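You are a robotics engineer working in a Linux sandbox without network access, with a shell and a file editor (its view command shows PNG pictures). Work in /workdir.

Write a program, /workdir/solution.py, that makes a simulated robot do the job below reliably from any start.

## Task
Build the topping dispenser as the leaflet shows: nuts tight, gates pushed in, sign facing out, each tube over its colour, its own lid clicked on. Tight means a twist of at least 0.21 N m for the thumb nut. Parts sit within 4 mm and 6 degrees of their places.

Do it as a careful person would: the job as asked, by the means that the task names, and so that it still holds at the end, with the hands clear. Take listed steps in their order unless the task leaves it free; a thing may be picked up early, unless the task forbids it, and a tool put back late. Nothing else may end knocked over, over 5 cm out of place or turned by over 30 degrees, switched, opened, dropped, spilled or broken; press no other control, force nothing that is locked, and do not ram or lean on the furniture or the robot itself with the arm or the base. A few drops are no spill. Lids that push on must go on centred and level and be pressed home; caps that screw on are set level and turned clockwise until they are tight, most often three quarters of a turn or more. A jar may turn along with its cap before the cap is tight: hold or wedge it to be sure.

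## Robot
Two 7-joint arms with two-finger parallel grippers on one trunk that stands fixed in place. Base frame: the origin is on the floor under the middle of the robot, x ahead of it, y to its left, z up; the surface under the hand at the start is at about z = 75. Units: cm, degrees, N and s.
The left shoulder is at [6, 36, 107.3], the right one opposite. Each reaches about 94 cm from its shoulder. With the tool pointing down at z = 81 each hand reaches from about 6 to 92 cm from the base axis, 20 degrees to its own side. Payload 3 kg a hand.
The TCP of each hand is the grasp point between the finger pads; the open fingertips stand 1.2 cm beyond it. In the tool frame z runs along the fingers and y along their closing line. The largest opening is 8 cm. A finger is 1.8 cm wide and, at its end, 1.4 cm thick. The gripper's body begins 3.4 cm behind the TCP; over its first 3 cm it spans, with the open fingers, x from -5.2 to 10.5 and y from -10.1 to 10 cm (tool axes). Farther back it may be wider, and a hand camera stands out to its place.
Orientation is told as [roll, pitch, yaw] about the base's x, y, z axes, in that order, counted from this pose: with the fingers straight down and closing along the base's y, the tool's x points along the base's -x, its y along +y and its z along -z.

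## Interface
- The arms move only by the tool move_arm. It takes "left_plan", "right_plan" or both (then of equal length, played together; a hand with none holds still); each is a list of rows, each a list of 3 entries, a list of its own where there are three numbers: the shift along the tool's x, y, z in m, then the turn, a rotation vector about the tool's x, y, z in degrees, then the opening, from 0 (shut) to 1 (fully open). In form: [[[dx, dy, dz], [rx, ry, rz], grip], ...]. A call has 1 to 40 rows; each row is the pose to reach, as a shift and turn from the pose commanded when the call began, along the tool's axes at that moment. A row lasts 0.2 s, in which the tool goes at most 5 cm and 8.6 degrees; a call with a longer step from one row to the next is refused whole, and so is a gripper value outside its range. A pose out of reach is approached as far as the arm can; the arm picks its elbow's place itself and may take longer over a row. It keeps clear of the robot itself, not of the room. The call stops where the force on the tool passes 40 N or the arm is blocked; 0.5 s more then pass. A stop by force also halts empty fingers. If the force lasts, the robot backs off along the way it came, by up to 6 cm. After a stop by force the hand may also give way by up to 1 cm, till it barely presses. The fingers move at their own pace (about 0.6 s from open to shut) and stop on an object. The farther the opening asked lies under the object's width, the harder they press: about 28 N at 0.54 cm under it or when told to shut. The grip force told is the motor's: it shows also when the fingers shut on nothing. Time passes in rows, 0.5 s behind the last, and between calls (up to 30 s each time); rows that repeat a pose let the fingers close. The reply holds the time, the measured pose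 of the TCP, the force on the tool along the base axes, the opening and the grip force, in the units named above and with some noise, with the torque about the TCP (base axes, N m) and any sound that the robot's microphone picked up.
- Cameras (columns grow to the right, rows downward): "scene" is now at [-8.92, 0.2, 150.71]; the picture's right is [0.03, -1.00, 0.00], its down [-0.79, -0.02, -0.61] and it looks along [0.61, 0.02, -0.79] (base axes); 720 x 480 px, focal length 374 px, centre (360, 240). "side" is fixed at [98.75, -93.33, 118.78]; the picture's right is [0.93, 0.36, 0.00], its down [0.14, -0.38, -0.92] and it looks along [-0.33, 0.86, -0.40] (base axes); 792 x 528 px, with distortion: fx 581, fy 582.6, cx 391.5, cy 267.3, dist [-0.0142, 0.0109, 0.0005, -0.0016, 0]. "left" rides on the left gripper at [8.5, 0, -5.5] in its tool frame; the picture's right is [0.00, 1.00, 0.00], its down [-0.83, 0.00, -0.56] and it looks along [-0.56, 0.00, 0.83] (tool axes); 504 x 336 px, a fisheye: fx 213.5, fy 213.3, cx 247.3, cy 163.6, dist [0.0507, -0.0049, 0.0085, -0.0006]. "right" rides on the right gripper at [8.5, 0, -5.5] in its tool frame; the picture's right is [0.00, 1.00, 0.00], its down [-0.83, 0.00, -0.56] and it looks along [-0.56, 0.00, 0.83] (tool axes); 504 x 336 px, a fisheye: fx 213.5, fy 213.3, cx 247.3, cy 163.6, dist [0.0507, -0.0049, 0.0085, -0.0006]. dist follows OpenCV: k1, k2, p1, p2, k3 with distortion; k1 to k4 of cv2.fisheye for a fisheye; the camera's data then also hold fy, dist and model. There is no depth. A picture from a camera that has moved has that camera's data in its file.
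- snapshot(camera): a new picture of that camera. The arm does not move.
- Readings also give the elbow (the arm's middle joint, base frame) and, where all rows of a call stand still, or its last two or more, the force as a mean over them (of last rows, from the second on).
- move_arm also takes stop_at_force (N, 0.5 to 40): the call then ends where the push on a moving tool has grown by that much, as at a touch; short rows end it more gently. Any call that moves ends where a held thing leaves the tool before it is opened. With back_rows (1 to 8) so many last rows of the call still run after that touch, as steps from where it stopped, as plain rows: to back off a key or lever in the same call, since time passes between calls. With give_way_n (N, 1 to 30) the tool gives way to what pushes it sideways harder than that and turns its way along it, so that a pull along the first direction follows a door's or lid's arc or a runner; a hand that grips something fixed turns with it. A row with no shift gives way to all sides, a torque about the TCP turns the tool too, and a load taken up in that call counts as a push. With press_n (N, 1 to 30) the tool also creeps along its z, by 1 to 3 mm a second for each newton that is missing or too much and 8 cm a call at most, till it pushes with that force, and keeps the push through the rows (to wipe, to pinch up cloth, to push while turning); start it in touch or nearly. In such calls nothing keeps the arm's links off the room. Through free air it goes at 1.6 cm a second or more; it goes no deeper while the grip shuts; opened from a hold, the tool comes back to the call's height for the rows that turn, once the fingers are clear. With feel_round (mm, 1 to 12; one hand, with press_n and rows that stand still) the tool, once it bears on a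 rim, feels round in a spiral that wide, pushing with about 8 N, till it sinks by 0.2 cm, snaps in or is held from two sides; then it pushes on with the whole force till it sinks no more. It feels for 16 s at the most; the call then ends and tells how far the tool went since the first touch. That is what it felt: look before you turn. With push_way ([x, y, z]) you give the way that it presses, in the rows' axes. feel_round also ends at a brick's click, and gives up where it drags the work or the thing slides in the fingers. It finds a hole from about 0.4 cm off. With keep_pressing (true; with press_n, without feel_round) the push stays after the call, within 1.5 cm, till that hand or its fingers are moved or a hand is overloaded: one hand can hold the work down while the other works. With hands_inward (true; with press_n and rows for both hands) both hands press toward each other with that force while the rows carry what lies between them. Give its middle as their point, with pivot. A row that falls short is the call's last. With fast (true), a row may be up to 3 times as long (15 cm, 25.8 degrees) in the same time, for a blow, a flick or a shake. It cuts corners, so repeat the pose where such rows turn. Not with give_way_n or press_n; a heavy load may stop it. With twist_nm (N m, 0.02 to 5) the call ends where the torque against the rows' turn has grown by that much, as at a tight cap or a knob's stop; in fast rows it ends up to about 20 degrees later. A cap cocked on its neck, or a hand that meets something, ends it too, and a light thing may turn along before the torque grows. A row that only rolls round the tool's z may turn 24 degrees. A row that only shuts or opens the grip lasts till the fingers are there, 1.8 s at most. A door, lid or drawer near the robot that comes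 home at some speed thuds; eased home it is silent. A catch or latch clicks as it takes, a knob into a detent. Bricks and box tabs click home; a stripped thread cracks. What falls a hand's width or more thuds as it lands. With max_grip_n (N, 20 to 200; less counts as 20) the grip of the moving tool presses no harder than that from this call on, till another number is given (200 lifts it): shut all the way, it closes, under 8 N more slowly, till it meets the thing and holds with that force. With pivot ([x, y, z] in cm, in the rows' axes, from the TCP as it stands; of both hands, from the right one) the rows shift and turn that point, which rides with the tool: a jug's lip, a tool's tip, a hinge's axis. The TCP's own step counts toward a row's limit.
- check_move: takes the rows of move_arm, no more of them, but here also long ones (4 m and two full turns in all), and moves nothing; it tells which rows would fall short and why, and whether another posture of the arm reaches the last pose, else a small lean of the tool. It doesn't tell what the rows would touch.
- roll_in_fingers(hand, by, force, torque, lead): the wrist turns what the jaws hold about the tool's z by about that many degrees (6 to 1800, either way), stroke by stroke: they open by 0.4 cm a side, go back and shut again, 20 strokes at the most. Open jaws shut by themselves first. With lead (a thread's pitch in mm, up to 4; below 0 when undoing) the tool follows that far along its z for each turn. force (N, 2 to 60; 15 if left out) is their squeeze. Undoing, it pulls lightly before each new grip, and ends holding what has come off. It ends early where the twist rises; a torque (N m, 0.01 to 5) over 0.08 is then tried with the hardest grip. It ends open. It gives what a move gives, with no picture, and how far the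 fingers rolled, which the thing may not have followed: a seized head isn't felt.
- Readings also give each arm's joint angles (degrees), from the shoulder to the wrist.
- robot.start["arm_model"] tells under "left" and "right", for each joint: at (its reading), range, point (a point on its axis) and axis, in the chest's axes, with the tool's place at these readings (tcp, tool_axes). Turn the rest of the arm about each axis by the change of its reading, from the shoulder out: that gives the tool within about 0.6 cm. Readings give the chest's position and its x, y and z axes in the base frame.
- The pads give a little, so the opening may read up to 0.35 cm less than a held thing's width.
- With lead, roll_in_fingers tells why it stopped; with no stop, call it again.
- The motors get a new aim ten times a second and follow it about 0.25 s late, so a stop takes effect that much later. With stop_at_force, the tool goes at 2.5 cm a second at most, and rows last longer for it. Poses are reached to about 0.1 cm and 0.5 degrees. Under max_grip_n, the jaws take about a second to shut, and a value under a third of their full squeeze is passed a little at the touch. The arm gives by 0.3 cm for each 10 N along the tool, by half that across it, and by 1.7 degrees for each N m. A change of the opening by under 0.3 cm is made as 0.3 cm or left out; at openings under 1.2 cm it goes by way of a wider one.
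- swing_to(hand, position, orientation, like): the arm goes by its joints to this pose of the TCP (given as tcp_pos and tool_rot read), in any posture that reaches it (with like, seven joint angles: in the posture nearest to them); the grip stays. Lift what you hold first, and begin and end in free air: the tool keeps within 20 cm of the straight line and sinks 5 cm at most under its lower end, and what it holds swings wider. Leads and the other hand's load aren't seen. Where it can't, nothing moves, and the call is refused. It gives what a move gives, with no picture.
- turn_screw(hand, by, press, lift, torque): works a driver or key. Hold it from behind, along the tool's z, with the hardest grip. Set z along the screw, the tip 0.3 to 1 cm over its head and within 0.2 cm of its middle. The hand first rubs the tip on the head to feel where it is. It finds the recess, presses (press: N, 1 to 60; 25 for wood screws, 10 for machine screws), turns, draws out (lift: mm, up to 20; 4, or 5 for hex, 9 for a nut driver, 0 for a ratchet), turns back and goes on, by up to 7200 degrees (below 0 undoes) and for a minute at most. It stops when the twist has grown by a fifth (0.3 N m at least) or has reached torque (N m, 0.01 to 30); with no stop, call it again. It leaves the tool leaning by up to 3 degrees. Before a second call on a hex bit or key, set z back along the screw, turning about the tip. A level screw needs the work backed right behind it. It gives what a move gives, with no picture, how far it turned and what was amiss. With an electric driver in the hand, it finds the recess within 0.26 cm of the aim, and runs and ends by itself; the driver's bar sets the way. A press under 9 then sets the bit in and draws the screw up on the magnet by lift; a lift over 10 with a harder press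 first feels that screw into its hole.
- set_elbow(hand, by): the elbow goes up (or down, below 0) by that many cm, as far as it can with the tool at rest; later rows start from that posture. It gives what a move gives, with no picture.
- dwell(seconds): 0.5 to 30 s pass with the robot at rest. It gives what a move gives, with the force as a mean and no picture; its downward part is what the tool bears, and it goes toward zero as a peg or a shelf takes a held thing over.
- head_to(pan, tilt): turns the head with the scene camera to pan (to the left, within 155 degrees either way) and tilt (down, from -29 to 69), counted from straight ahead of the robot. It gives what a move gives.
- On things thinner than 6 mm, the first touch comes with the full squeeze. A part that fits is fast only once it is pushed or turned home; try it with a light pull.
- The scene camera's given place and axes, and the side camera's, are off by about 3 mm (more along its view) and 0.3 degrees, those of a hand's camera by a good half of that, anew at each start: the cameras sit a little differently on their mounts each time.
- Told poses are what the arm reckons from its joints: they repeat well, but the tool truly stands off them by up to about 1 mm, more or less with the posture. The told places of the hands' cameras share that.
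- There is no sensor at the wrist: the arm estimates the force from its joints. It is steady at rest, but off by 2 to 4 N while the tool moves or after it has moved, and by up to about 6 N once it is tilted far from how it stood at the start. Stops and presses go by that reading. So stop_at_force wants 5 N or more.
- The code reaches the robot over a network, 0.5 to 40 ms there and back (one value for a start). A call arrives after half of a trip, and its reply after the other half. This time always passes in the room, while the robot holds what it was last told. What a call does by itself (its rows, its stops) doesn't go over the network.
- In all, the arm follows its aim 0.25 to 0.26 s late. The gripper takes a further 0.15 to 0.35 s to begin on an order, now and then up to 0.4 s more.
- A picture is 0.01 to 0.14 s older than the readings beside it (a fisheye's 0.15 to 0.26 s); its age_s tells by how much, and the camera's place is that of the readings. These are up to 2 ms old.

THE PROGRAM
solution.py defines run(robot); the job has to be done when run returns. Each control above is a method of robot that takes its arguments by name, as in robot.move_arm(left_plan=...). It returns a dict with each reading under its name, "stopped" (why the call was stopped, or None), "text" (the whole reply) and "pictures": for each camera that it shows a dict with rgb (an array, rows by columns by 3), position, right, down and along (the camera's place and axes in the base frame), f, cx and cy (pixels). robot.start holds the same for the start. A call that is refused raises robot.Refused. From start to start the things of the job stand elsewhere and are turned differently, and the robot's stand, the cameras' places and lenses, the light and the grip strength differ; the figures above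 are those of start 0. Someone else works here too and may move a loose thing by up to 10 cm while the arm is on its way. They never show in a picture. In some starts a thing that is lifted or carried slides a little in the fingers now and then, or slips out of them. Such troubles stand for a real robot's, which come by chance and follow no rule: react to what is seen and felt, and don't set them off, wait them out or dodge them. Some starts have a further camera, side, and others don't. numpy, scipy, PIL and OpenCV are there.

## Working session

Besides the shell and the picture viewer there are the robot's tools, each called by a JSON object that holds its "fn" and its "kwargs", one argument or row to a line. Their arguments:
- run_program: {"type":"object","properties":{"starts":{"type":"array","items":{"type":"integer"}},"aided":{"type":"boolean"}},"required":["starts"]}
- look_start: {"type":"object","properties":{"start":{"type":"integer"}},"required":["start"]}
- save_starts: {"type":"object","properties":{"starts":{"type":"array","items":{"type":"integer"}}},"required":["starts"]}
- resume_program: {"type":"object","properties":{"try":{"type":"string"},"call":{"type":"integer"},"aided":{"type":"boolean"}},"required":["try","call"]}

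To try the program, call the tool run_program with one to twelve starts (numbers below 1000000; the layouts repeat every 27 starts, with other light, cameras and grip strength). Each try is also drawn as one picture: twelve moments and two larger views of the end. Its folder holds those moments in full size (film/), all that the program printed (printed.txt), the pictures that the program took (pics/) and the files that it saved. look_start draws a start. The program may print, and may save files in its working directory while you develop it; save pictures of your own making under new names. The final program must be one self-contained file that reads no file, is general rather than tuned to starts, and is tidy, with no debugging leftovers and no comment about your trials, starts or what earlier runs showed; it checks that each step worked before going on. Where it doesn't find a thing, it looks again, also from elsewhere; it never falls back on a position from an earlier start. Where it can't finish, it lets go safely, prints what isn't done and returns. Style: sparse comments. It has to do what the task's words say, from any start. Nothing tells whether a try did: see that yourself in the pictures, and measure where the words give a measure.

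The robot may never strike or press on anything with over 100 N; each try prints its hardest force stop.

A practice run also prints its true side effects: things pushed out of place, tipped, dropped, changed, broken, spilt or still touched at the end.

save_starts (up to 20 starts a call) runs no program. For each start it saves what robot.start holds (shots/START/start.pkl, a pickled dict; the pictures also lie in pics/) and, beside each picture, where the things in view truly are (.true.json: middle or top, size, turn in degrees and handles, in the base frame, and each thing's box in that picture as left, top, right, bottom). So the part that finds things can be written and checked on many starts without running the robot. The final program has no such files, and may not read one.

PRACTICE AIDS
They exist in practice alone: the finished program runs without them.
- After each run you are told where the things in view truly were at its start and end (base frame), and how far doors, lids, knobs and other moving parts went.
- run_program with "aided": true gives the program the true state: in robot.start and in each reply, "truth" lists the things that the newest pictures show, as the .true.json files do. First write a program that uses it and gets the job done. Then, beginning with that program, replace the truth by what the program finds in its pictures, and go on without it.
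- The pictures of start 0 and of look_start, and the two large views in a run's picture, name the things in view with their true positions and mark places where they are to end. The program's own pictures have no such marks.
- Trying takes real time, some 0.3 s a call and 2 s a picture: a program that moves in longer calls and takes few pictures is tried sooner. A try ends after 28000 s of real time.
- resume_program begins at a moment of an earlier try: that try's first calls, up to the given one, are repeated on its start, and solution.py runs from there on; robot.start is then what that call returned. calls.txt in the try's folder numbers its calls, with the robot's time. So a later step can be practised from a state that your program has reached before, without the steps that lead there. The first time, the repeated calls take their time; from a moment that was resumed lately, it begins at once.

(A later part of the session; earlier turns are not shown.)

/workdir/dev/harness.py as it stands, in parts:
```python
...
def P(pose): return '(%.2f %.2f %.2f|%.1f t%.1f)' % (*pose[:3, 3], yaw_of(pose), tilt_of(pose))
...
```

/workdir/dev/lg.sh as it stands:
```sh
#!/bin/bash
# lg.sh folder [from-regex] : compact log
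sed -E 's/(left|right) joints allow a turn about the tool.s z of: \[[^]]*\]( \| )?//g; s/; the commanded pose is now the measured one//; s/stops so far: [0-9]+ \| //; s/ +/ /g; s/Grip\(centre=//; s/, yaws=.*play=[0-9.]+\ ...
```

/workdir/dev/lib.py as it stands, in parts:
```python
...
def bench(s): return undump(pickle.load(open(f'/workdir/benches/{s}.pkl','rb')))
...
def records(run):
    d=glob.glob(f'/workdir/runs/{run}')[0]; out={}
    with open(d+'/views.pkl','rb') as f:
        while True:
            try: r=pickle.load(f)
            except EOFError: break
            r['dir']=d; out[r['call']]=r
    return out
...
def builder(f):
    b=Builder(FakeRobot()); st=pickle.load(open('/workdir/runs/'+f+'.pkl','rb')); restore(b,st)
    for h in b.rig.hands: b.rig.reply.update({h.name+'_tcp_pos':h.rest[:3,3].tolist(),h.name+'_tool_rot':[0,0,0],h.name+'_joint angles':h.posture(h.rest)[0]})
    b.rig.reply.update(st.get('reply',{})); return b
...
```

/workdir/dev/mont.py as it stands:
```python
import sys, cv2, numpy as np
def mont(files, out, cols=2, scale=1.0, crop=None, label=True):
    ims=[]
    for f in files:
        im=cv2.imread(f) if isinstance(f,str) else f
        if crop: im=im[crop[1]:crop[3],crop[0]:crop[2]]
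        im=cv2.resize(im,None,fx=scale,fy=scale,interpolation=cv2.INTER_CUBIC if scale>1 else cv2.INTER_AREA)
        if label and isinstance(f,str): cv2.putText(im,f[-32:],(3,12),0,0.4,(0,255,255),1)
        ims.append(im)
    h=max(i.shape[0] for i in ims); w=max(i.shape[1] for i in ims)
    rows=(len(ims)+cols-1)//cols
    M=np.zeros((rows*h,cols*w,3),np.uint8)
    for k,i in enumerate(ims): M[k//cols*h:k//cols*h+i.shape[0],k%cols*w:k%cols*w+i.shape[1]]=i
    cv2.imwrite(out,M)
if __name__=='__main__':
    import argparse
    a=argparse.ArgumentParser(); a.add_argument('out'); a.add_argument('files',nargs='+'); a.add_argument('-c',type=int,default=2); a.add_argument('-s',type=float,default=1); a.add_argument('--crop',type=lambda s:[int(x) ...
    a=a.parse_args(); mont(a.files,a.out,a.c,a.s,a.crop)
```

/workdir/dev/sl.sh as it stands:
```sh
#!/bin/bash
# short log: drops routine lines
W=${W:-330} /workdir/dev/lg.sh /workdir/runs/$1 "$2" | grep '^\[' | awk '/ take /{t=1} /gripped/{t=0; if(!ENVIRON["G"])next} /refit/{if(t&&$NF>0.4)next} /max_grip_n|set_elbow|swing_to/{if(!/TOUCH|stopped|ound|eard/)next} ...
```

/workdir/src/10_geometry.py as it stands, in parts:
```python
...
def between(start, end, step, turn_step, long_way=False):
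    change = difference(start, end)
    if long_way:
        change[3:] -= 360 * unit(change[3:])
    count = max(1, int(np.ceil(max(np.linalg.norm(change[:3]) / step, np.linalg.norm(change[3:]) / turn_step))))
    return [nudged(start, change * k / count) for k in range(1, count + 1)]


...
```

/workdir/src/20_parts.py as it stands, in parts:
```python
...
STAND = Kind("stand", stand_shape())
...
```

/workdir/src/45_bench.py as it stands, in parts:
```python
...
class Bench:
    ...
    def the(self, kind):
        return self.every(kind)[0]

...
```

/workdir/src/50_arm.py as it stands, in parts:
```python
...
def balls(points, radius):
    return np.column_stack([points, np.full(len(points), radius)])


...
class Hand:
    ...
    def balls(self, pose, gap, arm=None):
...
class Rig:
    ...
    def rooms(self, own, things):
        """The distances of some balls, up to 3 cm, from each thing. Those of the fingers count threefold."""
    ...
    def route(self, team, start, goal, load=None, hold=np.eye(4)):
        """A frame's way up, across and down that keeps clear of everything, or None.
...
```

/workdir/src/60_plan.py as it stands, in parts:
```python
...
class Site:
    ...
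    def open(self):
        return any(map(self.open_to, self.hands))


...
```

```bash
cd /workdir && for s in 57 58 62 64; do echo == $s; sed -n '/STEP 11/,/STEP 14/p' runs/035_start$s/log.txt | grep "take\|gripped\|refit valve\|TROUBLE\|short\|felt\|pushed\|seated\|hold" | sed -E 's/Grip\(centre=//; s/, yaws=.*rough=False\)//; s/ [0-9]+s\]/]/; s/ +/ /g' | cut -c1-150 | head -42; done
```

```text
== 57
[308] take valve body (83.08 40.67 75.00|67.4 t0.0) left (0, 0, 3.7), width=5.0 lean 0 -2.04
[311] refit valve body (83.05 40.57 75.00|67.3 t0.0) [-0.03 -0.1 0. 0. 0. -0.03] 0.61
[313] refit valve body (83.04 40.60 75.00|67.7 t0.0) [-0.01 0.03 0. 0. 0. 0.34] 0.59
[319] gripped 4.96 21.5 [0.3 1.8 3.3] [ 0.01 0.01 0.02 0.02 0.32 -0.07]
[323] hold [-0.03 0.01] 0.64 gap 4.96
[325] hold [-0. 0.] 0.64 gap 4.96
[328] short -0.02
[331] seated [ 0.04 -0.02 -0.05 -0.39 0.04 0.04] 0.64
[331] take valve body (58.02 31.20 75.65|-89.9 t0.0) left (0, 0, 3.7), width=5.0 lean 0 -1.46
[335] refit valve body (57.96 31.28 75.65|-89.7 t0.0) [-0.06 0.08 0. 0. 0. 0.23] 0.61
[337] refit valve body (57.97 31.29 75.65|-89.7 t0.0) [ 0.01 0.01 0. 0. 0. -0.04] 0.46
[342] gripped 4.96 21.2 [-0.4 0.3 1.8] [ 0.02 -0.02 -0.05 0.1 0. 0.13]
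[346] hold [-0.02 0.01] 0.57 gap 4.96
[348] hold [-0. 0.] 0.58 gap 4.96
[351] short 0.03
[354] seated [ 0.01 -0.06 -0.01 -0.34 -0.02 0.01] 0.64
[354] take valve body (39.12 39.12 75.00|153.1 t0.0) left (0, 0, 5.45), width=4.1 lean 15 3.41
[358] refit valve body (39.13 39.11 75.00|152.8 t0.0) [ 0.01 -0.01 0. 0. 0. -0.27] 0.65
[360] refit valve body (39.17 39.12 75.00|152.8 t0.0) [0.04 0.01 0. 0. 0. 0.03] 0.60
[365] gripped 4.44 20.7 [ 0.2 -0.8 3.8] [-0.04 -0.01 0.01 -0.22 0. 0.31]
[366] TROUBLE the valve body wasn't gripped well
[382] take valve body (39.17 39.12 75.00|152.8 t0.0) left (0, 0, 5.45), width=4.1 lean 15 3.34
[384] refit valve body (38.94 39.11 75.00|152.8 t0.0) [-0.22 -0.01 0. 0. 0. 0.02] 0.66
[386] refit valve body (38.94 39.11 75.00|152.8 t0.0) [-0. 0. 0. 0. 0. -0.02] 0.57
[391] gripped 4.70 21.1 [-0.9 -1.8 4.1] [ 0.01 0.03 -0.04 -0.31 0.27 0.06]
[392] TROUBLE the valve body wasn't gripped well
[404] take valve body (38.94 39.11 75.00|152.8 t0.0) left (0, 0, 5.45), width=4.1 lean 15 3.63
[406] refit valve body (38.95 39.14 75.00|152.8 t0.0) [ 0. 0.03 0. 0. 0. -0.02] 0.65
[408] refit valve body (38.94 39.15 75.00|152.6 t0.0) [-0.01 0.01 0. 0. 0. -0.2 ] 0.58
[414] gripped 4.70 21.3 [0.9 0.8 3.1] [-0.03 0.01 -0.01 -0. 0. 0.01]
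[415] TROUBLE the valve body wasn't gripped well
[427] take valve body (38.94 39.15 75.00|152.6 t0.0) left (0, 0, 5.45), width=4.1 lean 15 3.54
[430] refit valve body (38.91 39.16 75.00|152.9 t0.0) [-0.04 0.01 0. 0. 0. 0.32] 0.65
[432] refit valve body (38.89 39.19 75.00|152.7 t0.0) [-0.01 0.03 0. 0. 0. -0.19] 0.58
[438] gripped 4.41 21.0 [ 0.9 -0.7 1.8] [-0.06 -0.02 0.06 0.18 0.13 -0.07]
[439] TROUBLE the valve body wasn't gripped well
[454] take valve body (38.89 39.19 75.00|152.7 t0.0) left (0, 0, 5.45), width=4.1 lean 15 3.52
[456] refit valve body (38.87 39.15 75.00|153.0 t0.0) [-0.03 -0.03 0. 0. 0. 0.25] 0.65
[458] refit valve body (38.87 39.18 75.00|152.9 t0.0) [ 0.01 0.02 0. 0. 0. -0.07] 0.55
[463] gripped 4.42 21.0 [ 2. -0.9 2.9] [ 0.03 -0.01 0.02 -0. 0. 0.09]
[464] TROUBLE the valve body wasn't gripped well
[476] take valve body (38.87 39.18 75.00|152.9 t0.0) left (0, 0, 5.45), width=4.1 lean 15 3.57
== 58
[458] take valve body (39.90 -40.71 75.00|21.2 t0.0) right (0, 0, 3.7), width=5.0 lean 10 -1.41
[462] refit valve body (39.89 -40.68 75.00|21.4 t0.0) [-0.02 0.03 0. 0. 0. 0.12] 0.62
[464] refit valve body (39.87 -40.72 75.00|21.4 t0.0) [-0.02 -0.03 0. 0. 0. 0. ] 0.63
[469] gripped 4.97 18.5 [0.3 0.6 0. ] [ 0. 0.01 0. 0.26 0.42 -0.03]
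[473] hold [-0.01 -0. ] 0.65 gap 4.97
[475] hold [0. 0.] 0.64 gap 4.97
[478] short 0.01
[481] seated [-0.01 0.01 0.01 0.25 0.68 0.09] 0.56
[481] take valve body (70.17 -39.27 75.65|88.3 t0.0) right (0, 0, 5.45), width=4.1 lean 10 1.82
[485] refit valve body (70.19 -39.36 75.65|88.5 t0.0) [ 0.02 -0.09 0. 0. 0. 0.12] 0.61
[487] refit valve body (70.16 -39.37 75.65|88.3 t0.0) [-0.03 -0. 0. 0. 0. -0.14] 0.59
[492] gripped 4.05 19.0 [-0.9 0.4 -0.9] [-0. -0.04 -0.02 0.1 0.1 -0.3 ]
[495] hold [0.03 0. ] 0.54 gap 4.05
[497] hold [-0. -0.] 0.56 gap 4.05
[501] short 0.05
[504] seated [ 0.12 0.22 -0.04 0.94 -0.6 0.21] 0.62
[504] take valve body (74.64 -69.91 75.00|33.7 t0.0) right (0, 0, 5.45), width=4.1 lean 20 6.03
[507] refit valve body (74.66 -70.10 75.00|33.9 t0.0) [ 0.02 -0.18 0. 0. 0. 0.23] 0.64
[509] refit valve body (74.61 -70.11 75.00|33.8 t0.0) [-0.04 -0.01 0. 0. 0. -0.11] 0.63
[514] gripped 4.89 18.6 [ 0. 1.8 -1.9] [ 0.04 -0.01 -0.03 -0.08 0.07 -0.13]
[515] TROUBLE the valve body wasn't gripped well
[527] take valve body (74.61 -70.11 75.00|33.8 t0.0) right (0, 0, 5.45), width=4.1 lean 20 6.51
[532] refit valve body (74.66 -70.11 75.00|47.2 t0.0) [ 0.05 -0.01 0. 0. 0. 13.33] 0.64
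[532] TROUBLE there is no way to take the valve body
[540] take valve body (74.66 -70.11 75.00|47.2 t0.0) right (0, 0, 5.75), width=4.1 lean 10 2.25
[544] refit valve body (74.67 -70.14 75.00|47.8 t0.0) [ 0.01 -0.03 0. 0. 0. 0.68] 0.62
[546] refit valve body (74.67 -70.12 75.00|47.9 t0.0) [-0. 0.02 0. 0. 0. 0.02] 0.60
[553] gripped 4.02 18.7 [ 0.1 -0.2 -1.7] [ 0.02 0.02 0.03 0.03 -0.09 0.25]
[557] hold [ 0.01 -0.01] 0.61 gap 4.02
[561] take valve body (60.34 -27.34 75.00|0.0 t0.0) right (0, 0, 3.7), width=5.0 lean 10 0.51
[566] refit valve body (60.38 -27.33 75.00|-0.4 t0.0) [ 0.04 0.02 0. 0. 0. -0.43] 0.58
[568] refit valve body (60.36 -27.30 75.00|-0.4 t0.0) [-0.02 0.02 0. 0. 0. 0.06] 0.59
[573] gripped 4.97 18.9 [-0.5 0. 0.4] [-0.03 0.03 0.04 -0.2 0.1 0. ]
[578] hold [ 0.05 -0.01] 0.57 gap 4.97
[580] hold [-0.01 0. ] 0.63 gap 4.97
[585] short 0.00
[588] seated [-0.02 0.04 -0.03 0.31 0.42 -0.06] 0.54
== 62
[293] take valve body (82.86 54.46 75.00|90.1 t0.0) left (0, 0, 3.7), width=5.0 lean 0 -1.48
[296] refit valve body (82.92 54.44 75.00|91.3 t0.0) [ 0.07 -0.02 0. 0. 0. 1.18] 0.66
[298] refit valve body (82.92 54.43 75.00|91.1 t0.0) [-0.01 -0.01 0. 0. 0. -0.23] 0.61
[306] gripped 4.95 18.6 [-2.4 -1.4 0.5] [ 0.02 0.07 -0.04 0. -0.2 -0.37]
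[310] hold [ 0. -0.] 0.52 gap 4.95
[312] hold [ 0. -0.] 0.51 gap 4.95
[315] short 0.02
[318] seated [-0. -0.1 -0.04 -0.5 -0.23 0.01] 0.64
[318] take valve body (44.81 42.48 75.00|156.7 t0.0) left (0, 0, 5.45), width=4.1 lean 10 0.98
[322] refit valve body (33.50 46.95 75.00|122.4 t0.0) [0.05 0.05 0. 0. 0. 0.04] 0.61
[322] refit valve body (44.81 42.53 75.00|156.7 t0.0) [ 0. 0.05 0. 0. 0. -0.06] 0.67
[324] refit valve body (33.53 46.93 75.00|122.5 t0.0) [ 0.02 -0.02 0. 0. 0. 0.06] 0.62
[324] refit valve body (44.80 42.50 75.00|157.0 t0.0) [-0.01 -0.02 0. 0. 0. 0.38] 0.61
[329] gripped 4.03 18.8 [-2.1 -1.6 1.3] [ 0. -0.03 0. 0.08 -0.11 0.14]
[332] hold [ 0.02 -0.01] 0.60 gap 4.03
[334] hold [0.01 0. ] 0.59 gap 4.03
[339] short 0.04
[342] seated [ 0.02 0. 0.02 -0.26 0.54 -0.02] 0.59
[342] take valve body (33.53 46.93 75.00|122.5 t0.0) left (0, 0, 5.45), width=4.1 lean 15 1.76
[345] refit valve body (33.51 46.94 75.00|122.3 t0.0) [-0.02 0.01 0. 0. 0. -0.11] 0.57
[347] refit valve body (33.52 46.97 75.00|122.2 t0.0) [ 0.01 0.03 0. 0. 0. -0.11] 0.61
[352] gripped 4.47 17.3 [-0.8 1.4 1. ] [-0.01 0.01 0.01 0.01 -0.14 0.39]
[353] TROUBLE the valve body wasn't gripped well
[367] take valve body (33.52 46.97 75.00|122.2 t0.0) left (0, 0, 5.45), width=4.1 lean 15 1.75
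[370] refit valve body (33.69 47.04 75.00|132.3 t0.0) [ 0.17 0.07 0. 0. 0. 10.07] 0.57
[370] take valve body (33.69 47.04 75.00|132.3 t0.0) left (0, 0, 5.45), width=4.1 lean 15 1.69
[374] refit valve body (33.68 47.03 75.00|132.7 t0.0) [-0. -0.02 0. 0. 0. 0.38] 0.57
[376] refit valve body (33.66 47.02 75.00|132.8 t0.0) [-0.02 -0. 0. 0. 0. 0.12] 0.60
[385] gripped 4.71 18.4 [-1.4 -0.4 -1.2] [ 0.02 0.03 0. 0.13 -0.42 0.44]
[386] TROUBLE the valve body wasn't gripped well
[398] take valve body (33.66 47.02 75.00|132.8 t0.0) left (0, 0, 5.45), width=4.1 lean 15 1.70
[401] refit valve body (33.69 47.00 75.00|133.4 t0.0) [ 0.03 -0.03 0. 0. 0. 0.64] 0.58
[403] refit valve body (33.66 47.03 75.00|133.3 t0.0) [-0.03 0.03 0. 0. 0. -0.11] 0.60
[408] gripped 4.03 18.2 [-2.4 -1.3 2.3] [ 0.03 -0.02 0.07 0.14 -0.01 0.33]
[411] hold [-0.32 0. ] 0.36 gap 4.03
[413] hold [ 0.01 -0.01] 0.47 gap 4.03
[416] short 1.77
[417] pushed 0.30
[420] hold [-0.01 0. ] 0.49 gap 3.98
[422] hold [0.02 0. ] 0.47 gap 3.98
[429] short 0.32
[430] pushed 0.30
== 64
[281] take valve body (65.09 48.14 75.00|178.0 t0.0) left (0, 0, 3.7), width=5.0 lean 0 -2.40
[284] refit valve body (57.86 57.22 75.00|176.8 t0.0) [0.03 0.06 0. 0. 0. 0.12] 0.61
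[284] refit valve body (72.67 47.61 75.00|131.5 t0.0) [ 0.06 -0.03 0. 0. 0. 0.35] 0.67
[284] refit valve body (65.15 48.09 75.00|177.7 t0.0) [ 0.06 -0.04 0. 0. 0. -0.3 ] 0.67
[286] refit valve body (57.84 57.22 75.00|176.7 t0.0) [-0.02 -0. 0. 0. 0. -0.11] 0.55
[286] refit valve body (72.67 47.63 75.00|131.6 t0.0) [0.01 0.02 0. 0. 0. 0.09] 0.66
[286] refit valve body (65.14 48.11 75.00|177.7 t0.0) [-0.01 0.01 0. 0. 0. 0.02] 0.63
[292] gripped 4.95 18.7 [ 0. -0.5 0.3] [-0.01 -0.02 0.04 -0.12 -0.4 0.12]
[296] hold [-0.05 -0.01] 0.65 gap 4.95
[298] hold [ 0. -0.] 0.66 gap 4.95
[304] short 0.03
[307] seated [ 0.1 -0.01 0.05 -0.49 -0.26 -0.1 ] 0.63
[307] take valve body (72.67 47.63 75.00|131.6 t0.0) left (0, 0, 3.7), width=5.0 lean 0 -2.33
[311] refit valve body (72.65 47.57 75.00|131.5 t0.0) [-0.02 -0.05 0. 0. 0. -0.09] 0.69
[313] refit valve body (72.66 47.57 75.00|131.2 t0.0) [ 0.01 -0.01 0. 0. 0. -0.33] 0.61
[318] gripped 4.98 18.4 [ 1.1 -0.4 0.1] [-0.05 -0.01 -0.04 -0.09 -0.35 -0.08]
[322] hold [-0.02 0.01] 0.65 gap 4.98
[324] hold [ 0. -0.] 0.62 gap 4.98
[327] short 0.01
[330] seated [ 0.04 -0. 0.05 -0.33 0.28 -0.2 ] 0.62
[330] take valve body (57.84 57.22 75.00|176.7 t0.0) left (0, 0, 5.45), width=4.1 lean 10 1.04
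[334] refit valve body (57.86 57.18 75.00|176.5 t0.0) [ 0.02 -0.04 0. 0. 0. -0.15] 0.66
[336] refit valve body (57.89 57.17 75.00|176.4 t0.0) [ 0.04 -0.01 0. 0. 0. -0.17] 0.59
[341] gripped 4.06 19.1 [1. 0.9 3.6] [ 0.04 0.03 0.09 -0.44 -0.26 0.17]
[344] hold [0.07 0.01] 0.64 gap 4.06
[346] hold [ 0. -0.] 0.60 gap 4.06
[351] short 0.02
[354] seated [-0.01 0.05 0.05 0.67 -0.21 -1.28] 0.63
```

```bash
cd /workdir && for s in 58 62; do echo == $s; W=200 dev/sl.sh 035_start$s "STEP 20" | grep -v "hold\b\|elbow" | head -64; done
```

```text
== 58
[865] STEP 20 brown lid
[865] take brown lid (91.87 14.82 75.00|-.0) left (1.8666666666666665, 0, 1.7), yaws=(0,), cost=5, play=1.6, pitches=(10, 60), rough=True) lean 30 11.56
[890] take brown lid (81.38 17.64 75.00|0.0) left (0, 0, 1.4), yaws=(0,), cost=0.0, play=1.6, pitches=(-180, 180), rough=False) lean 0 .68
[895] refit brown lid (81.41 17.68 75.00|0.0) [-.04 .04 0 0 0 .03] .36
[904] refit tube (53.98 3.31 87.44|121.0) [-.04 .15 0 0 0 0 ] .54
[906] refit tube (53.95 3.33 87.44|121.0) [-.03 .02 0 0 0 0 ] .47
[912] settle .08 .06
[913] {'saf': 7} left [54.01, 3.27, 98.01] F [1.1, -.6, 1.2] gap 5.59 TOUCH
[913] short .69
[914] {'press_n': 12, 'feel_round': 3, 'push_way': [-.0, .0, 1.0]} left [54.16, 3.21, 97.42] F [2.0, -.5, 2.1] gap 5.59 the left tool went since the first touch: [.12, -.05, -.54] | stopped in row 3 (
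[914] felt .10 [-.16 .02 .59 .2 -.5 0 ]
[917] seated [-.01 -.01 .06 -.03 1.03 0 ] .67
[917] STEP 21 clicking it on
[921] {'saf': 28} left [54.05, 3.3, 98.43] F [1.8, .1, 3.3] gap .00 heard: snap | TOUCH
[922] pressed -.01 heard: snap
[922] STEP 22 pink lid
[922] take pink lid (78.62 29.91 75.00|0.0) left (0, 0, 1.4), yaws=(0,), cost=0.0, play=1.6, pitches=(-180, 180), rough=False) lean 0 .34
[940] refit tube (50.19 9.69 87.44|120.9) [-.01 -.02 0 0 0 0 ] .48
[942] refit tube (50.25 9.65 87.44|120.9) [ .06 -.04 0 0 0 0 ] .37
[947] {'saf': 7} left [50.34, 9.58, 97.91] F [1.3, .4, -.4] gap 5.59 TOUCH
[947] short .71
[948] {'press_n': 12, 'feel_round': 3, 'push_way': [.01, .01, 1.0]} left [50.3, 9.58, 97.31] F [1.3, .0, 4.8] gap 5.59 the left tool went since the first touch: [-.08, -.01, -.54] | stopped in row 3 (
[948] felt .11 [ .04 -.02 .6 -.39 -.6 .6 ]
[951] seated [-.16 .14 .04 -.37 -.27 0 ] .73
[951] STEP 23 clicking it on
[956] {'saf': 28} left [50.4, 9.59, 98.44] F [2.3, .9, 2.8] gap .00 heard: snap | TOUCH
[957] pressed -.00 heard: snap
[957] STEP 24 green lid
[957] take green lid (86.45 4.68 75.00|0.0) left (0, 0, 1.7), yaws=(0,), cost=0.3, play=1.6, pitches=(-180, 180), rough=False) lean 30 7.03
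[975] take green lid (81.39 20.64 75.00|0.0) left (0, 0, 1.4), yaws=(0,), cost=0.0, play=1.6, pitches=(-180, 180), rough=False) lean 0 .59
[991] refit tube (46.40 16.38 87.44|121.1) [-.01 .06 0 0 0 0 ] .57
[993] refit tube (46.44 16.35 87.44|121.1) [ .04 -.03 0 0 0 0 ] .46
[998] {'saf': 7} left [46.54, 16.3, 97.82] F [2.4, -.3, 1.3] gap 5.62 TOUCH
[998] short .58
[999] {'press_n': 12, 'feel_round': 3, 'push_way': [-.0, -.0, 1.0]} left [46.72, 16.31, 97.31] F [-1.0, .0, 9.8] gap 5.62 the left tool went since the first touch: [.21, .01, -.47]
[999] felt .07 [-.15 .09 .51 .2 -.2 -.1 ]
[1002] seated [-.02 .09 .08 -.49 .87 0 ] .69
[1002] STEP 25 clicking it on
[1009] {'saf': 28} left [46.5, 16.26, 98.44] F [1.4, .2, 1.4] gap .00 heard: snap | TOUCH
[1010] pressed -.00 heard: snap
[1010] STEP 26 sign
[1028] refit stand (50.82 10.07 75.00|120.1) [-.08 -.08 0 0 0 -.14] .62
[1028] refit bridge (50.20 9.73 84.40|120.1) [ .03 .09 0 0 0 -.13] .60
[1038] refit sign holder (68.94 9.92 75.00|89.2) [-.64 .08 0 0 0 5.92] .59
[1038] labels [np.float64(-.00041298729880792607), np.float64(0.5354945921308816)]
[1038] take sign holder (68.94 9.92 75.00|-90.8) left (0, 0, 2.2), yaws=(0, 180), cost=0.5, play=1.6, pitches=(-180, 180), rough=False) lean 20 5.59
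[1069] refit sign holder (60.27 -15.41 75.00|75.0) [-.09 -.06 0 0 0 -.04] .44
[1069] labels [np.float64(-.015518094497873409), np.float64(-.6169905333721023)]
[1079] refit sign (59.66 -15.16 75.63|77.1) [ 0 0 0 0 0 .] .08
[1079] TROUBLE the sign isn't where it was
[1087] refit stand (50.83 10.06 75.00|120.2) [ .02 -.01 0 0 0 .03] .63
[1087] refit bridge (50.22 9.75 84.40|120.1) [ .01 .03 0 0 0 -.04] .63
[1103] refit stand (50.82 10.08 75.00|120.2) [-.01 .02 0 0 0 .04] .63
[1103] refit bridge (50.17 9.76 84.40|120.1) [-.04 -.01 0 0 0 -.01] .60
[1109] refit sign holder (60.25 -15.47 75.00|75.2) [-.01 -.06 0 0 0 .22] .41
[1109] labels [np.float64(-.011578021660227679), np.float64(-.6151699885041666)]
[1115] refit sign (59.64 -15.22 75.63|77.3) [0 0 0 0 0 .] .08
[1115] TROUBLE the sign isn't where it was
[1122] refit stand (50.80 10.08 75.00|120.1) [-.02 -.01 0 0 0 -.09] .63
[1122] refit bridge (50.20 9.78 84.40|120.2) [.05 .02 0 0 0 .14] .62
[1140] refit stand (50.81 10.07 75.00|120.2) [ 0 0 0 0 0 .06] .63
[1140] refit bridge (50.18 9.75 84.40|120.1) [-.03 -.03 0 0 0 -.14] .60
[1151] refit sign holder (60.27 -15.44 75.00|75.2) [.02 .03 0 0 0 .01] .42
[1151] labels [np.float64(-.011559719248175082), np.float64(-.6308452078534417)]
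== 62
[731] STEP 20 brown lid
[731] take brown lid (42.25 -16.46 75.00|-.0) right (0, 0, 1.7), yaws=(0,), cost=0.3, play=1.6, pitches=(-180, 180), rough=False) lean 15 2.07
[749] refit tube (62.60 -.79 87.44|90.5) [-.01 .03 0 0 0 0 ] .46
[751] refit tube (62.65 -.86 87.44|90.5) [ .05 -.07 0 0 0 0 ] .44
[754] short .16
[757] seated [ .02 -.02 .08 -1.18 -1.49 0 ] .68
[757] STEP 21 clicking it on
[763] {'saf': 28} right [62.67, -.84, 98.4] F [1.6, .0, 2.3] gap .00 heard: snap | TOUCH
[764] pressed -.04 heard: snap
[764] STEP 22 pink lid
[764] take pink lid (69.82 -33.08 75.00|-.0) right (0, 0, 1.4), yaws=(0,), cost=0.0, play=1.6, pitches=(-180, 180), rough=False) lean 0 .80
[778] refit tube (62.34 6.91 87.44|91.6) [-.05 .14 0 0 0 0 ] .56
[780] refit tube (62.42 6.93 87.44|91.6) [ .08 .02 0 0 0 0 ] .50
[783] {'saf': 7} right [62.42, 6.98, 98.03] F [.6, -1.0, -.3] gap 5.52 TOUCH
[783] short .60
[784] {'press_n': 12, 'feel_round': 3, 'push_way': [.0, -.0, 1.0]} right [62.5, 6.94, 97.44] F [.2, -.7, 2.2] gap 5.52 the right tool went since the first touch: [.06, -.02, -.6] | stopped in row 3 (r
[784] felt .01 [-.03 -.09 .59 .1 -.4 -.1 ]
[787] seated [-.14 -.1 .1 -.08 .66 0 ] .69
[787] STEP 23 clicking it on
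[795] settle .10 .09
[796] {'saf': 28} right [62.55, 6.91, 98.44] F [.8, .2, 2.1] gap .00 heard: snap | TOUCH
[797] pressed -.00 heard: snap
[797] STEP 24 green lid
[797] take green lid (49.48 -27.30 75.00|-.0) right (0, 0, 1.7), yaws=(0,), cost=0.3, play=1.6, pitches=(-180, 180), rough=False) lean 10 2.48
[813] refit tube (62.23 14.38 87.44|93.0) [.01 .01 0 0 0 0 ] .58
[815] refit tube (62.24 14.35 87.44|93.0) [ .01 -.03 0 0 0 0 ] .52
[818] short -.00
[821] seated [-.1 -.13 .05 -1.05 .16 0 ] .66
[821] STEP 25 clicking it on
[826] {'saf': 28} left [62.31, 14.33, 98.43] F [-.6, -.7, 2.8] gap .00 heard: snap | TOUCH
[827] pressed -.01 heard: snap
[827] STEP 26 sign
[845] refit stand (63.20 6.80 75.00|91.7) [ .01 .03 0 0 0 -.02] .57
[845] refit bridge (62.43 6.82 84.40|91.8) [.01 .03 0 0 0 .09] .41
[852] refit sign holder (59.57 -21.34 75.00|62.0) [ .01 -.05 0 0 0 .21] .53
[852] labels [np.float64(-.002363540577610358), np.float64(-.577374630830954)]
[852] take sign holder (59.57 -21.34 75.00|62.0) right (0, 0, 1.95), yaws=(0, 180), cost=0.0, play=1.6, pitches=(-180, 180), rough=False) lean 10 1.42
[854] refit sign holder (59.03 -20.89 75.00|61.8) [-.54 .45 0 0 0 -.17] .35
[856] refit sign holder (59.10 -21.02 75.00|61.4) [ .07 -.13 0 0 0 -.35] .38
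[877] refit sign holder (49.10 -18.64 75.00|105.1) [.73 .1 0 0 0 .07] .33
[877] labels [np.float64(0.0), np.float64(-.374352587910143)]
[883] refit sign (49.15 -18.65 75.60|105.3) [0 0 0 0 0 .] .30
[885] squeeze .50 .69 [8.01, 8.01]
[886] squeeze .20 .22 [8.01, 8.01]
[887] squeeze 0 -.47 [8.01, 8.01]
[888] squeeze -.10 .36 [8.01, 8.01]
[889] squeeze -.20 .40 [8.01, 8.01]
[890] TROUBLE the sign isn't between the fingers
[898] refit stand (63.18 6.74 75.00|91.8) [-.01 -.06 0 0 0 .07] .51
[898] refit bridge (62.39 6.82 84.40|91.7) [-.04 .06 0 0 0 -.14] .30
[915] refit stand (63.18 6.83 75.00|91.6) [ 0 .09 0 0 0 -.18] .57
[915] refit bridge (62.42 6.89 84.40|91.7) [ .03 -.02 0 0 0 .15] .41
[922] refit sign holder (49.02 -18.64 75.00|105.1) [-.08 0 0 0 0 .04] .34
[922] labels [np.float64(0.0), np.float64(-.3274344831334248)]
[928] refit sign (49.08 -18.65 75.60|105.4) [0 0 0 0 0 .] .32
[930] squeeze .50 1.04 [8.01, 8.01]
[931] squeeze .20 1.18 [8.01, 8.01]
[932] squeeze 0 1.00 [8.01, 8.01]
[933] squeeze -.10 .63 [8.01, 8.01]
[934] squeeze -.20 .06 [8.01, 8.01]
[935] TROUBLE the sign isn't between the fingers
[943] refit stand (63.17 6.73 75.00|91.8) [-.01 -.1 0 0 0 .21] .50
[943] refit bridge (62.38 6.84 84.40|91.7) [-.02 .05 0 0 0 -.17] .30
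[961] refit stand (63.18 6.79 75.00|91.6) [ .01 .06 0 0 0 -.21] .54
```

View /workdir/runs/035_start62/film.png

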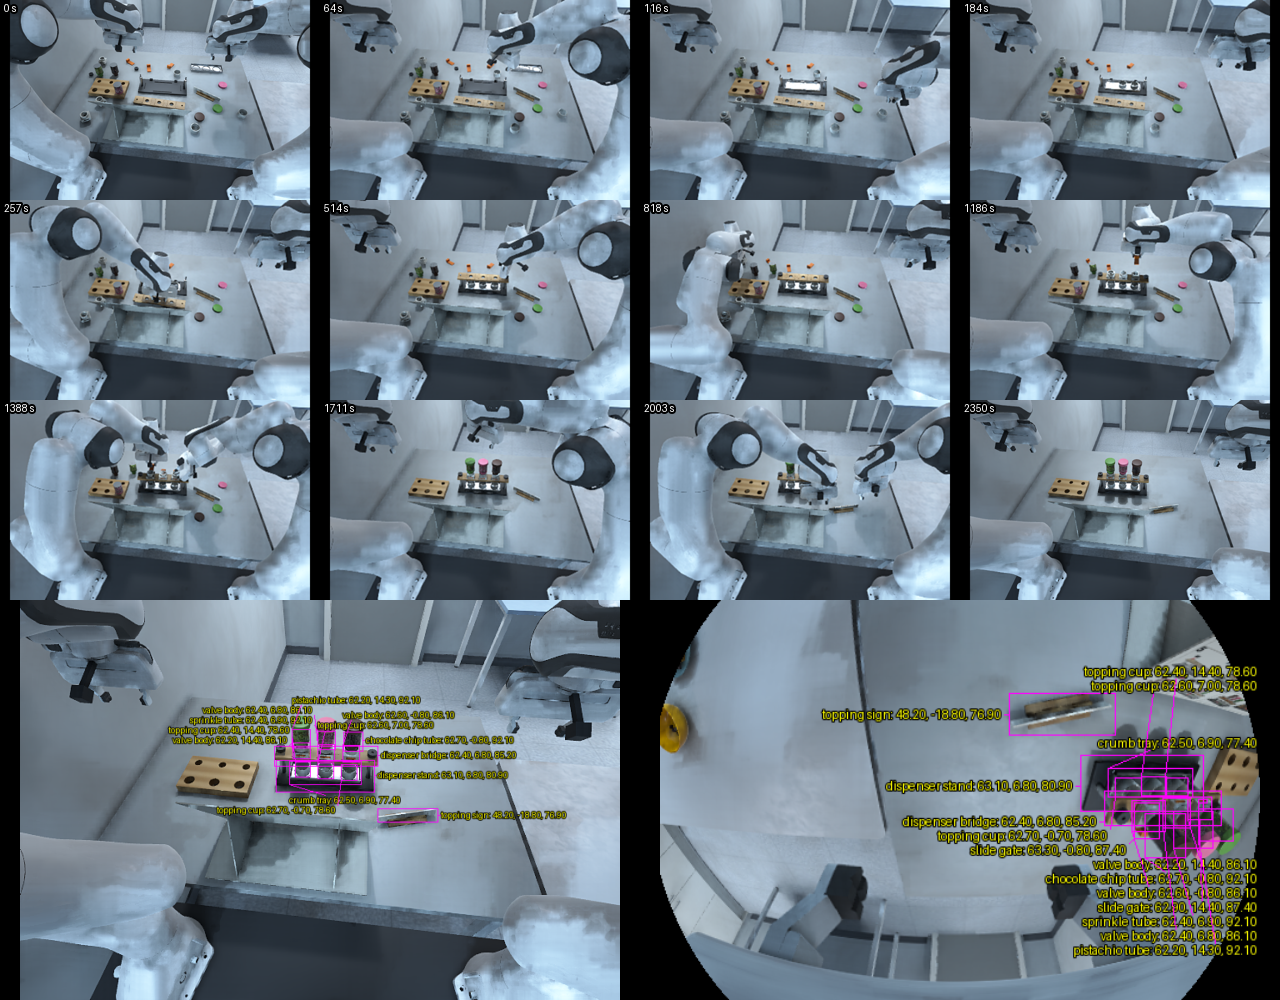

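```bash
cd /workdir && sed -i 's/s\/, yaws=.\*play=\[0-9.\]+\\)\/\//s\/, yaws=.*rough=[A-Za-z]+\\)\/\//' dev/lg.sh; echo == 73; G=1 W=260 dev/sl.sh 035_start73 "STEP 1 " | head -60; sed -n '115,127p' runs/035_start73/calls.txt | tr '\n' ';'
```

```text
== 73
[36] STEP 1 stand
[36] stand (65.62 9.25 75.00|95.2) -1 (63.00 8.00 75.00|90.0 t0.0) []
[39] elbow [ 1.16 1.57 -.19] [ 27.1 40.1 9.4 81.2 -6.8 59.1 -34.7]
[40] refit stand (65.59 9.28 75.00|95.2) [-.03 .03 0 0 0 .05] .53
[43] draw towed left (65.59 9.28 75.00|95.2) (63.72 7.95 75.00|87.0 t0.0) 1.78
[53] refit stand (63.72 8.49 75.00|88.0) [0 .54 0 0 0 .91] .51
[55] refit stand (63.73 8.44 75.00|87.9) [ .01 -.04 0 0 0 -.03] .53
[58] draw swung left (63.73 8.44 75.00|87.9) (63.23 8.52 75.00|90.0 t0.0) 1.78
[62] elbow [-.65 -3.29 -.29] [ 32.4 20.2 -19.4 120.3 10.3 41. 96.1]
[69] refit stand (63.25 8.64 75.00|89.7) [ .03 .12 0 0 0 -.25] .51
[69] STEP 2 crumb tray
[69] take crumb tray (82.09 -17.12 75.00|164.4) right (0, 3.6, 2.15) lean 0 3.45
[71] elbow [-1.63 5.56 -.48] [ 6.2 -25.7 -22.5 135.4 -10 69.1 -10.5]
[81] gripped .25 37.8 [-1.3 -.1 -.7] [-.03 .02 -.03 -.12 -.07 0 ]
[84] elbow [ 1.76 -2.22 -.47] [ 27.4 50.8 13. 72.8 -11.4 57.6 -47.7]
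[85] hold [.01 .02] .61 gap .25
[87] hold [ 0 -.] .61 gap .25
[91] short .01
[94] seated [ .07 .07 .01 .66 .14 -.13] .60
[94] STEP 3 cup
[94] take cup (53.85 -35.84 75.00|0.0) right (0, 0, 2.95) lean 0 1.18
[106] gripped 4.83 19.4 [-.9 .8 -.7] [ .01 .06 .02 -.2 -.2 .18]
[109] hold [ .12 -.02] .44 SLID [-.07 0 .06 0 -1.43 0 ] .45 SLID [ .01 .03 -.01 -.46 -1.43 0 ] .39 gap 4.83
[109] refit crumb tray (62.55 8.72 76.60|90.1) [0 .07 0 0 0 .34] .63
[111] hold [ .01 -.02] .56 gap 4.83
[111] refit crumb tray (62.54 8.73 76.60|90.0) [-.01 .02 0 0 0 -.05] .60
[115] short -.01
[118] seated [-.04 -.18 .05 -1.24 .03 0 ] .57
[118] STEP 4 cup
[118] take cup (45.54 -22.67 75.00|0.0) right (0, 0, 2.95) lean 10 1.52
[121] refit green lid (52.58 -14.68 75.00|-.0) [ .54 -.7 0 0 0 0 ] .00
[121] refit cup (44.90 -23.75 75.00|0.0) [-.64 -1.08 0 0 0 0 ] .37
[121] take cup (44.90 -23.75 75.00|0.0) right (0, 0, 2.95) lean 10 1.53
[123] refit green lid (52.43 -14.35 75.00|-.0) [ .39 -.37 0 0 0 0 ] .00
[124] {} right [44.43, -23.81, 83.26] F [.4, -.5, -.1] gap 8.00 stops so far: 1, the hardest at 73 N | stopped in row 5 (right hand): the force on the tool passed its limit at 73 N (the readings are from after the stop)
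[124] TROUBLE a move was stopped: stopped in row 5 (right hand): the force on the tool passed its limit at 73 N (the readings are from after the stop)
[127] elbow [ 1.61 3.18 -.3 ] [ 7. 23.5 20.2 106.6 -10.4 51.4 6.6]
[129] elbow [ 1.64 3.15 -.33] [ 7. 23.5 20.2 106.6 -10.4 51.4 6.6]
[131] elbow [ 1.7 3.25 -.35] [ 6.6 23.8 20.9 106.3 -10.5 52. -63. ]
[133] elbow [ 1.7 3.24 -.35] [ 6.6 23.8 20.9 106.3 -10.5 52. -63. ]
[135] refit stand (63.09 8.96 75.00|83.1) [-.17 .32 0 0 0 -6.61] .09
[139] elbow [ 1.7 3.24 -.36] [ 6.6 23.7 20.8 106.5 -10.9 51.7 -63.1]
[141] elbow [ 1.7 3.24 -.36] [ 6.6 23.7 20.8 106.5 -10.9 51.7 -63.1]
[145] elbow [-.3 1.17 0 ] [-13.9 -23.7 -4.9 135.7 -1.9 68.2 -17.5]
[164] found again stand []
[164] TROUBLE the stand can't be found
[169] elbow [ .36 .63 -.05] [ 21.7 22.3 4.2 106.6 -2.1 51.3 -68.7]
[172] refit stand (62.80 8.45 75.00|79.2) [ -.45 -.19 0 0 0 -10.59] .10
[180] elbow [-.42 1.52 -.02] [-11.9 -23.7 -6.5 135.7 -2.8 67.9 -16.8]
[199] found again stand []
[199] TROUBLE the stand can't be found
[204] elbow [ 2.23 4.28 -.57] [ 1.1 24.7 26.9 106.4 -14. 52.2 -60.9]
[206] elbow [ 2.23 4.28 -.57] [ 1.1 24.7 26.9 106.4 -14. 52.2 -60.9]
[208] refit stand (62.92 9.57 75.00|82.5) [-.33 .93 0 0 0 -7.21] .09
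[212] elbow [ 2.13 4.09 -.53] [ 2. 24.4 25.8 106.5 -13.1 51.9 -61.6]
[214] elbow [ 2.14 4.09 -.53] [ 2. 24.4 25.8 106.5 -13.1 51.9 -61.6]
[218] elbow [-1.3 4.27 -.28] [ .4 -25.3 -17.4 136. -8.1 68.1 -12.3]
[238] found again stand []
[238] TROUBLE the stand can't be found
[241] elbow [ 1.67 3.21 -.35] [ 6.7 23.7 20.6 106.5 -10.2 51.8 6.5]
115 221.7 s move_arm;116 223.2 s move_arm;117 224.7 s move_arm;118 225.1 s snapshot;119 232.4 s move_arm;120 233.7 s move_arm;121 234.1 s snapshot;122 237.1 s move_arm;123 237.5 s snapshot;124 239.2 s move_arm;125 242.2 s move_arm;126 246.1 s move_arm;127 246.9 s set_elbow;
```

View /workdir/runs/035_start73/film.png

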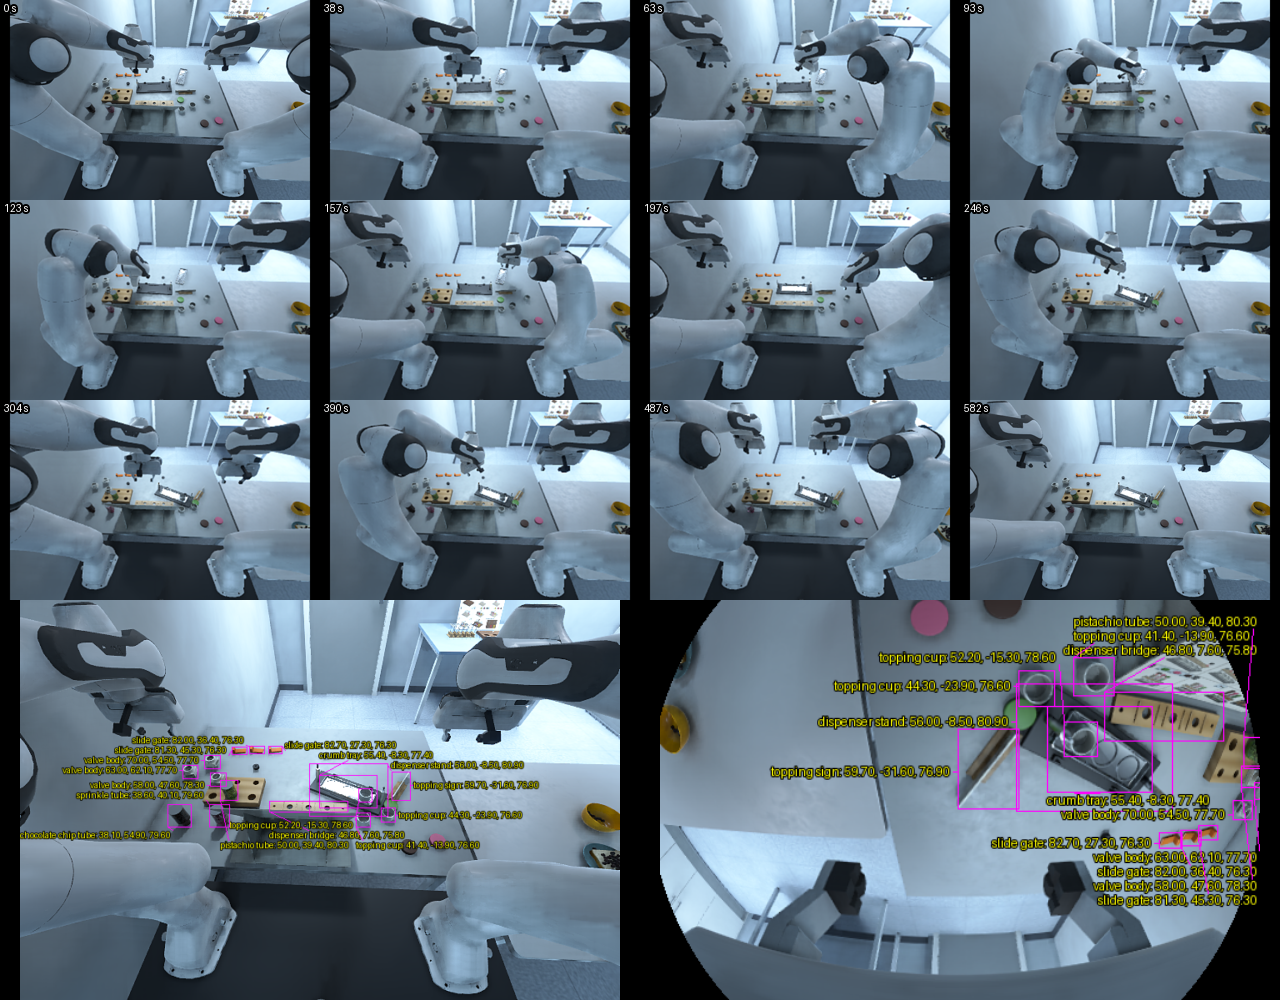

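```bash
cd /workdir && cat > /tmp/t.py <<'EOF'
exec(open('/workdir/dev/lib.py').read())
B=builder('035_start73/state_04'); R=records('035_start73'); h=B.rig.hands[1]; print(P(h.pose),h.gap)
path=B.rig.route(h.alone,h.pose,R[121]['tool']); st=B.bench.the(STAND)
for a,b in zip([h.pose]+path,path[:8]):
    print(P(b),[round(B.rig.rooms(h.balls(p,h.gap),[st])[0],1) for p in between(a,b,.7,2)])
EOF
python /tmp/t.py; echo == 67; G=1 W=250 dev/sl.sh 035_start67 "^.12[0-9]" | grep -v elbow | head -24; W=250 dev/sl.sh 035_start67 "STEP 9" | grep -v elbow | head -24
```

```text
(62.57 1.16 83.75|-119.9 t179.0) 6.03
(62.57 1.16 85.83|-119.9 t179.0) [np.float64(3.0), np.float64(3.0), np.float64(3.0)]
(62.57 1.16 87.92|-119.9 t179.0) [np.float64(3.0), np.float64(3.0), np.float64(3.0)]
(62.57 1.16 90.00|-119.9 t179.0) [np.float64(3.0), np.float64(3.0), np.float64(3.0)]
(60.42 -1.80 90.00|-125.6 t177.9) [np.float64(3.0), np.float64(3.0), np.float64(3.0), np.float64(3.0), np.float64(3.0), np.float64(3.0)]
(58.27 -4.77 90.00|-131.2 t176.7) [np.float64(3.0), np.float64(3.0), np.float64(3.0), np.float64(3.0), np.float64(3.0), np.float64(3.0)]
(56.13 -7.73 90.00|-136.9 t175.6) [np.float64(3.0), np.float64(3.0), np.float64(3.0), np.float64(3.0), np.float64(3.0), np.float64(3.0)]
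(53.98 -10.70 90.00|-142.5 t174.4) [np.float64(3.0), np.float64(3.0), np.float64(3.0), np.float64(3.0), np.float64(3.0), np.float64(3.0)]
(51.83 -13.66 90.00|-148.2 t173.3) [np.float64(3.0), np.float64(3.0), np.float64(3.0), np.float64(3.0), np.float64(3.0), np.float64(3.0)]
== 67
[131] refit stand (73.43 18.61 75.00|-179.7) [ .12 -.06 0 0 0 .4 ] .53
[133] refit stand (73.44 18.60 75.00|-179.6) [ .01 -.01 0 0 0 .1 ] .56
[136] draw swung left (73.44 18.60 75.00|-179.6) (60.13 3.84 75.00|90.0 t0.0) 1.76
[137] {} left [87.41, 16.38, 83.85] F [.2, -3.0, -.8] gap 1.76 stops so far: 1, the hardest at 40 N | stopped in row 5 (left hand): the force on the tool passed its limit at 40 N (the readings are from after the stop)
[137] TROUBLE a move was stopped: stopped in row 5 (left hand): the force on the tool passed its limit at 40 N (the readings are from after the stop)
[151] refit stand (73.42 17.76 75.00|177.1) [-.01 -.83 0 0 0 -3.32] .54
[151] stand (73.42 17.76 75.00|177.1) 1 (60.00 4.00 75.00|90.0 t0.0) []
[153] refit stand (73.47 17.74 75.00|177.1) [ .05 -.02 0 0 0 .07] .55
[156] draw swung left (73.47 17.74 75.00|177.1) (60.11 3.78 75.00|90.0 t0.0) 1.76
[157] {} left [87.34, 15.39, 83.83] F [-.2, -2.4, -1.4] gap 1.76 stops so far: 2, the hardest at 40 N | stopped in row 4 (left hand): the force on the tool passed its limit at 40 N (the readings are from after the stop)
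[157] TROUBLE a move was stopped: stopped in row 4 (left hand): the force on the tool passed its limit at 40 N (the readings are from after the stop)
[171] refit stand (73.44 17.27 75.00|175.1) [-.03 -.48 0 0 0 -1.99] .54
[171] stand (73.44 17.27 75.00|175.1) 1 (60.00 4.00 75.00|90.0 t0.0) []
[173] refit stand (73.49 17.24 75.00|175.2) [ .05 -.03 0 0 0 .05] .60
[176] draw swung left (73.49 17.24 75.00|175.2) (60.13 3.76 75.00|90.0 t0.0) 1.76
[195] refit stand (59.24 3.54 75.00|93.5) [-.89 -.22 0 0 0 3.5 ] .51
[195] take thumb nut (46.92 16.57 75.00|0.0) left (0, 0, 1.6) lean 15 3.56
[205] gripped 2.96 19.8 [ 3.6 -.4 -.7] [-.01 -.02 .05 .02 -.31 -.15]
[209] hold [ 0 -.] .58 gap 2.96
[213] STEP 2 crumb tray
[213] take crumb tray (70.33 -24.31 75.00|96.7) right (0, 3.6, 2.15) lean 0 2.98
[225] gripped .24 40.4 [-1.6 .5 .7] [ .04 -.04 -.02 -.4 -.05 .09]
[228] hold [.05 .03] .55 gap .24
[230] hold [ 0 -.] .57 gap .24
[384] STEP 9 thumb nut
[384] take thumb nut (78.42 31.88 75.00|0.0) left (0, 0, 1.95) lean 0 .84
[402] hold [-.03 0 ] .61 gap 2.88
[402] refit bridge (58.59 3.44 84.40|93.3) [-.05 -.04 0 0 0 -.09] .54
[404] hold [ .02 -.01] .63 gap 2.88
[409] {'saf': 7} left [57.82, 17.4, 88.64] F [1.6, -1.2, -.7] gap 2.88 stops so far: 2, the hardest at 40 N | TOUCH
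[409] short 1.11
[412] seated [ .02 -.23 .63 1.04 .83 0 ] .12
[419] seated [-.32 .08 .4 1.76 -.9 .01] .19
[419] TROUBLE the thumb nut isn't in its place
[431] refit stand (59.20 3.48 75.00|93.4) [-.09 -.12 0 0 0 .15] .44
[431] refit bridge (58.59 3.42 84.40|93.3) [ .1 .09 0 0 0 -.09] .56
[466] found again thumb nut [('(75.66 62.50 76.43|19.4 t90.0)', np.float64(0.26))]
[466] TROUBLE there is no way to take the thumb nut
[473] TROUBLE there is no way to take the thumb nut
[479] TROUBLE there is no way to take the thumb nut
[485] TROUBLE there is no way to take the thumb nut
[491] TROUBLE there is no way to take the thumb nut
[493] end; cpu 122.41
```

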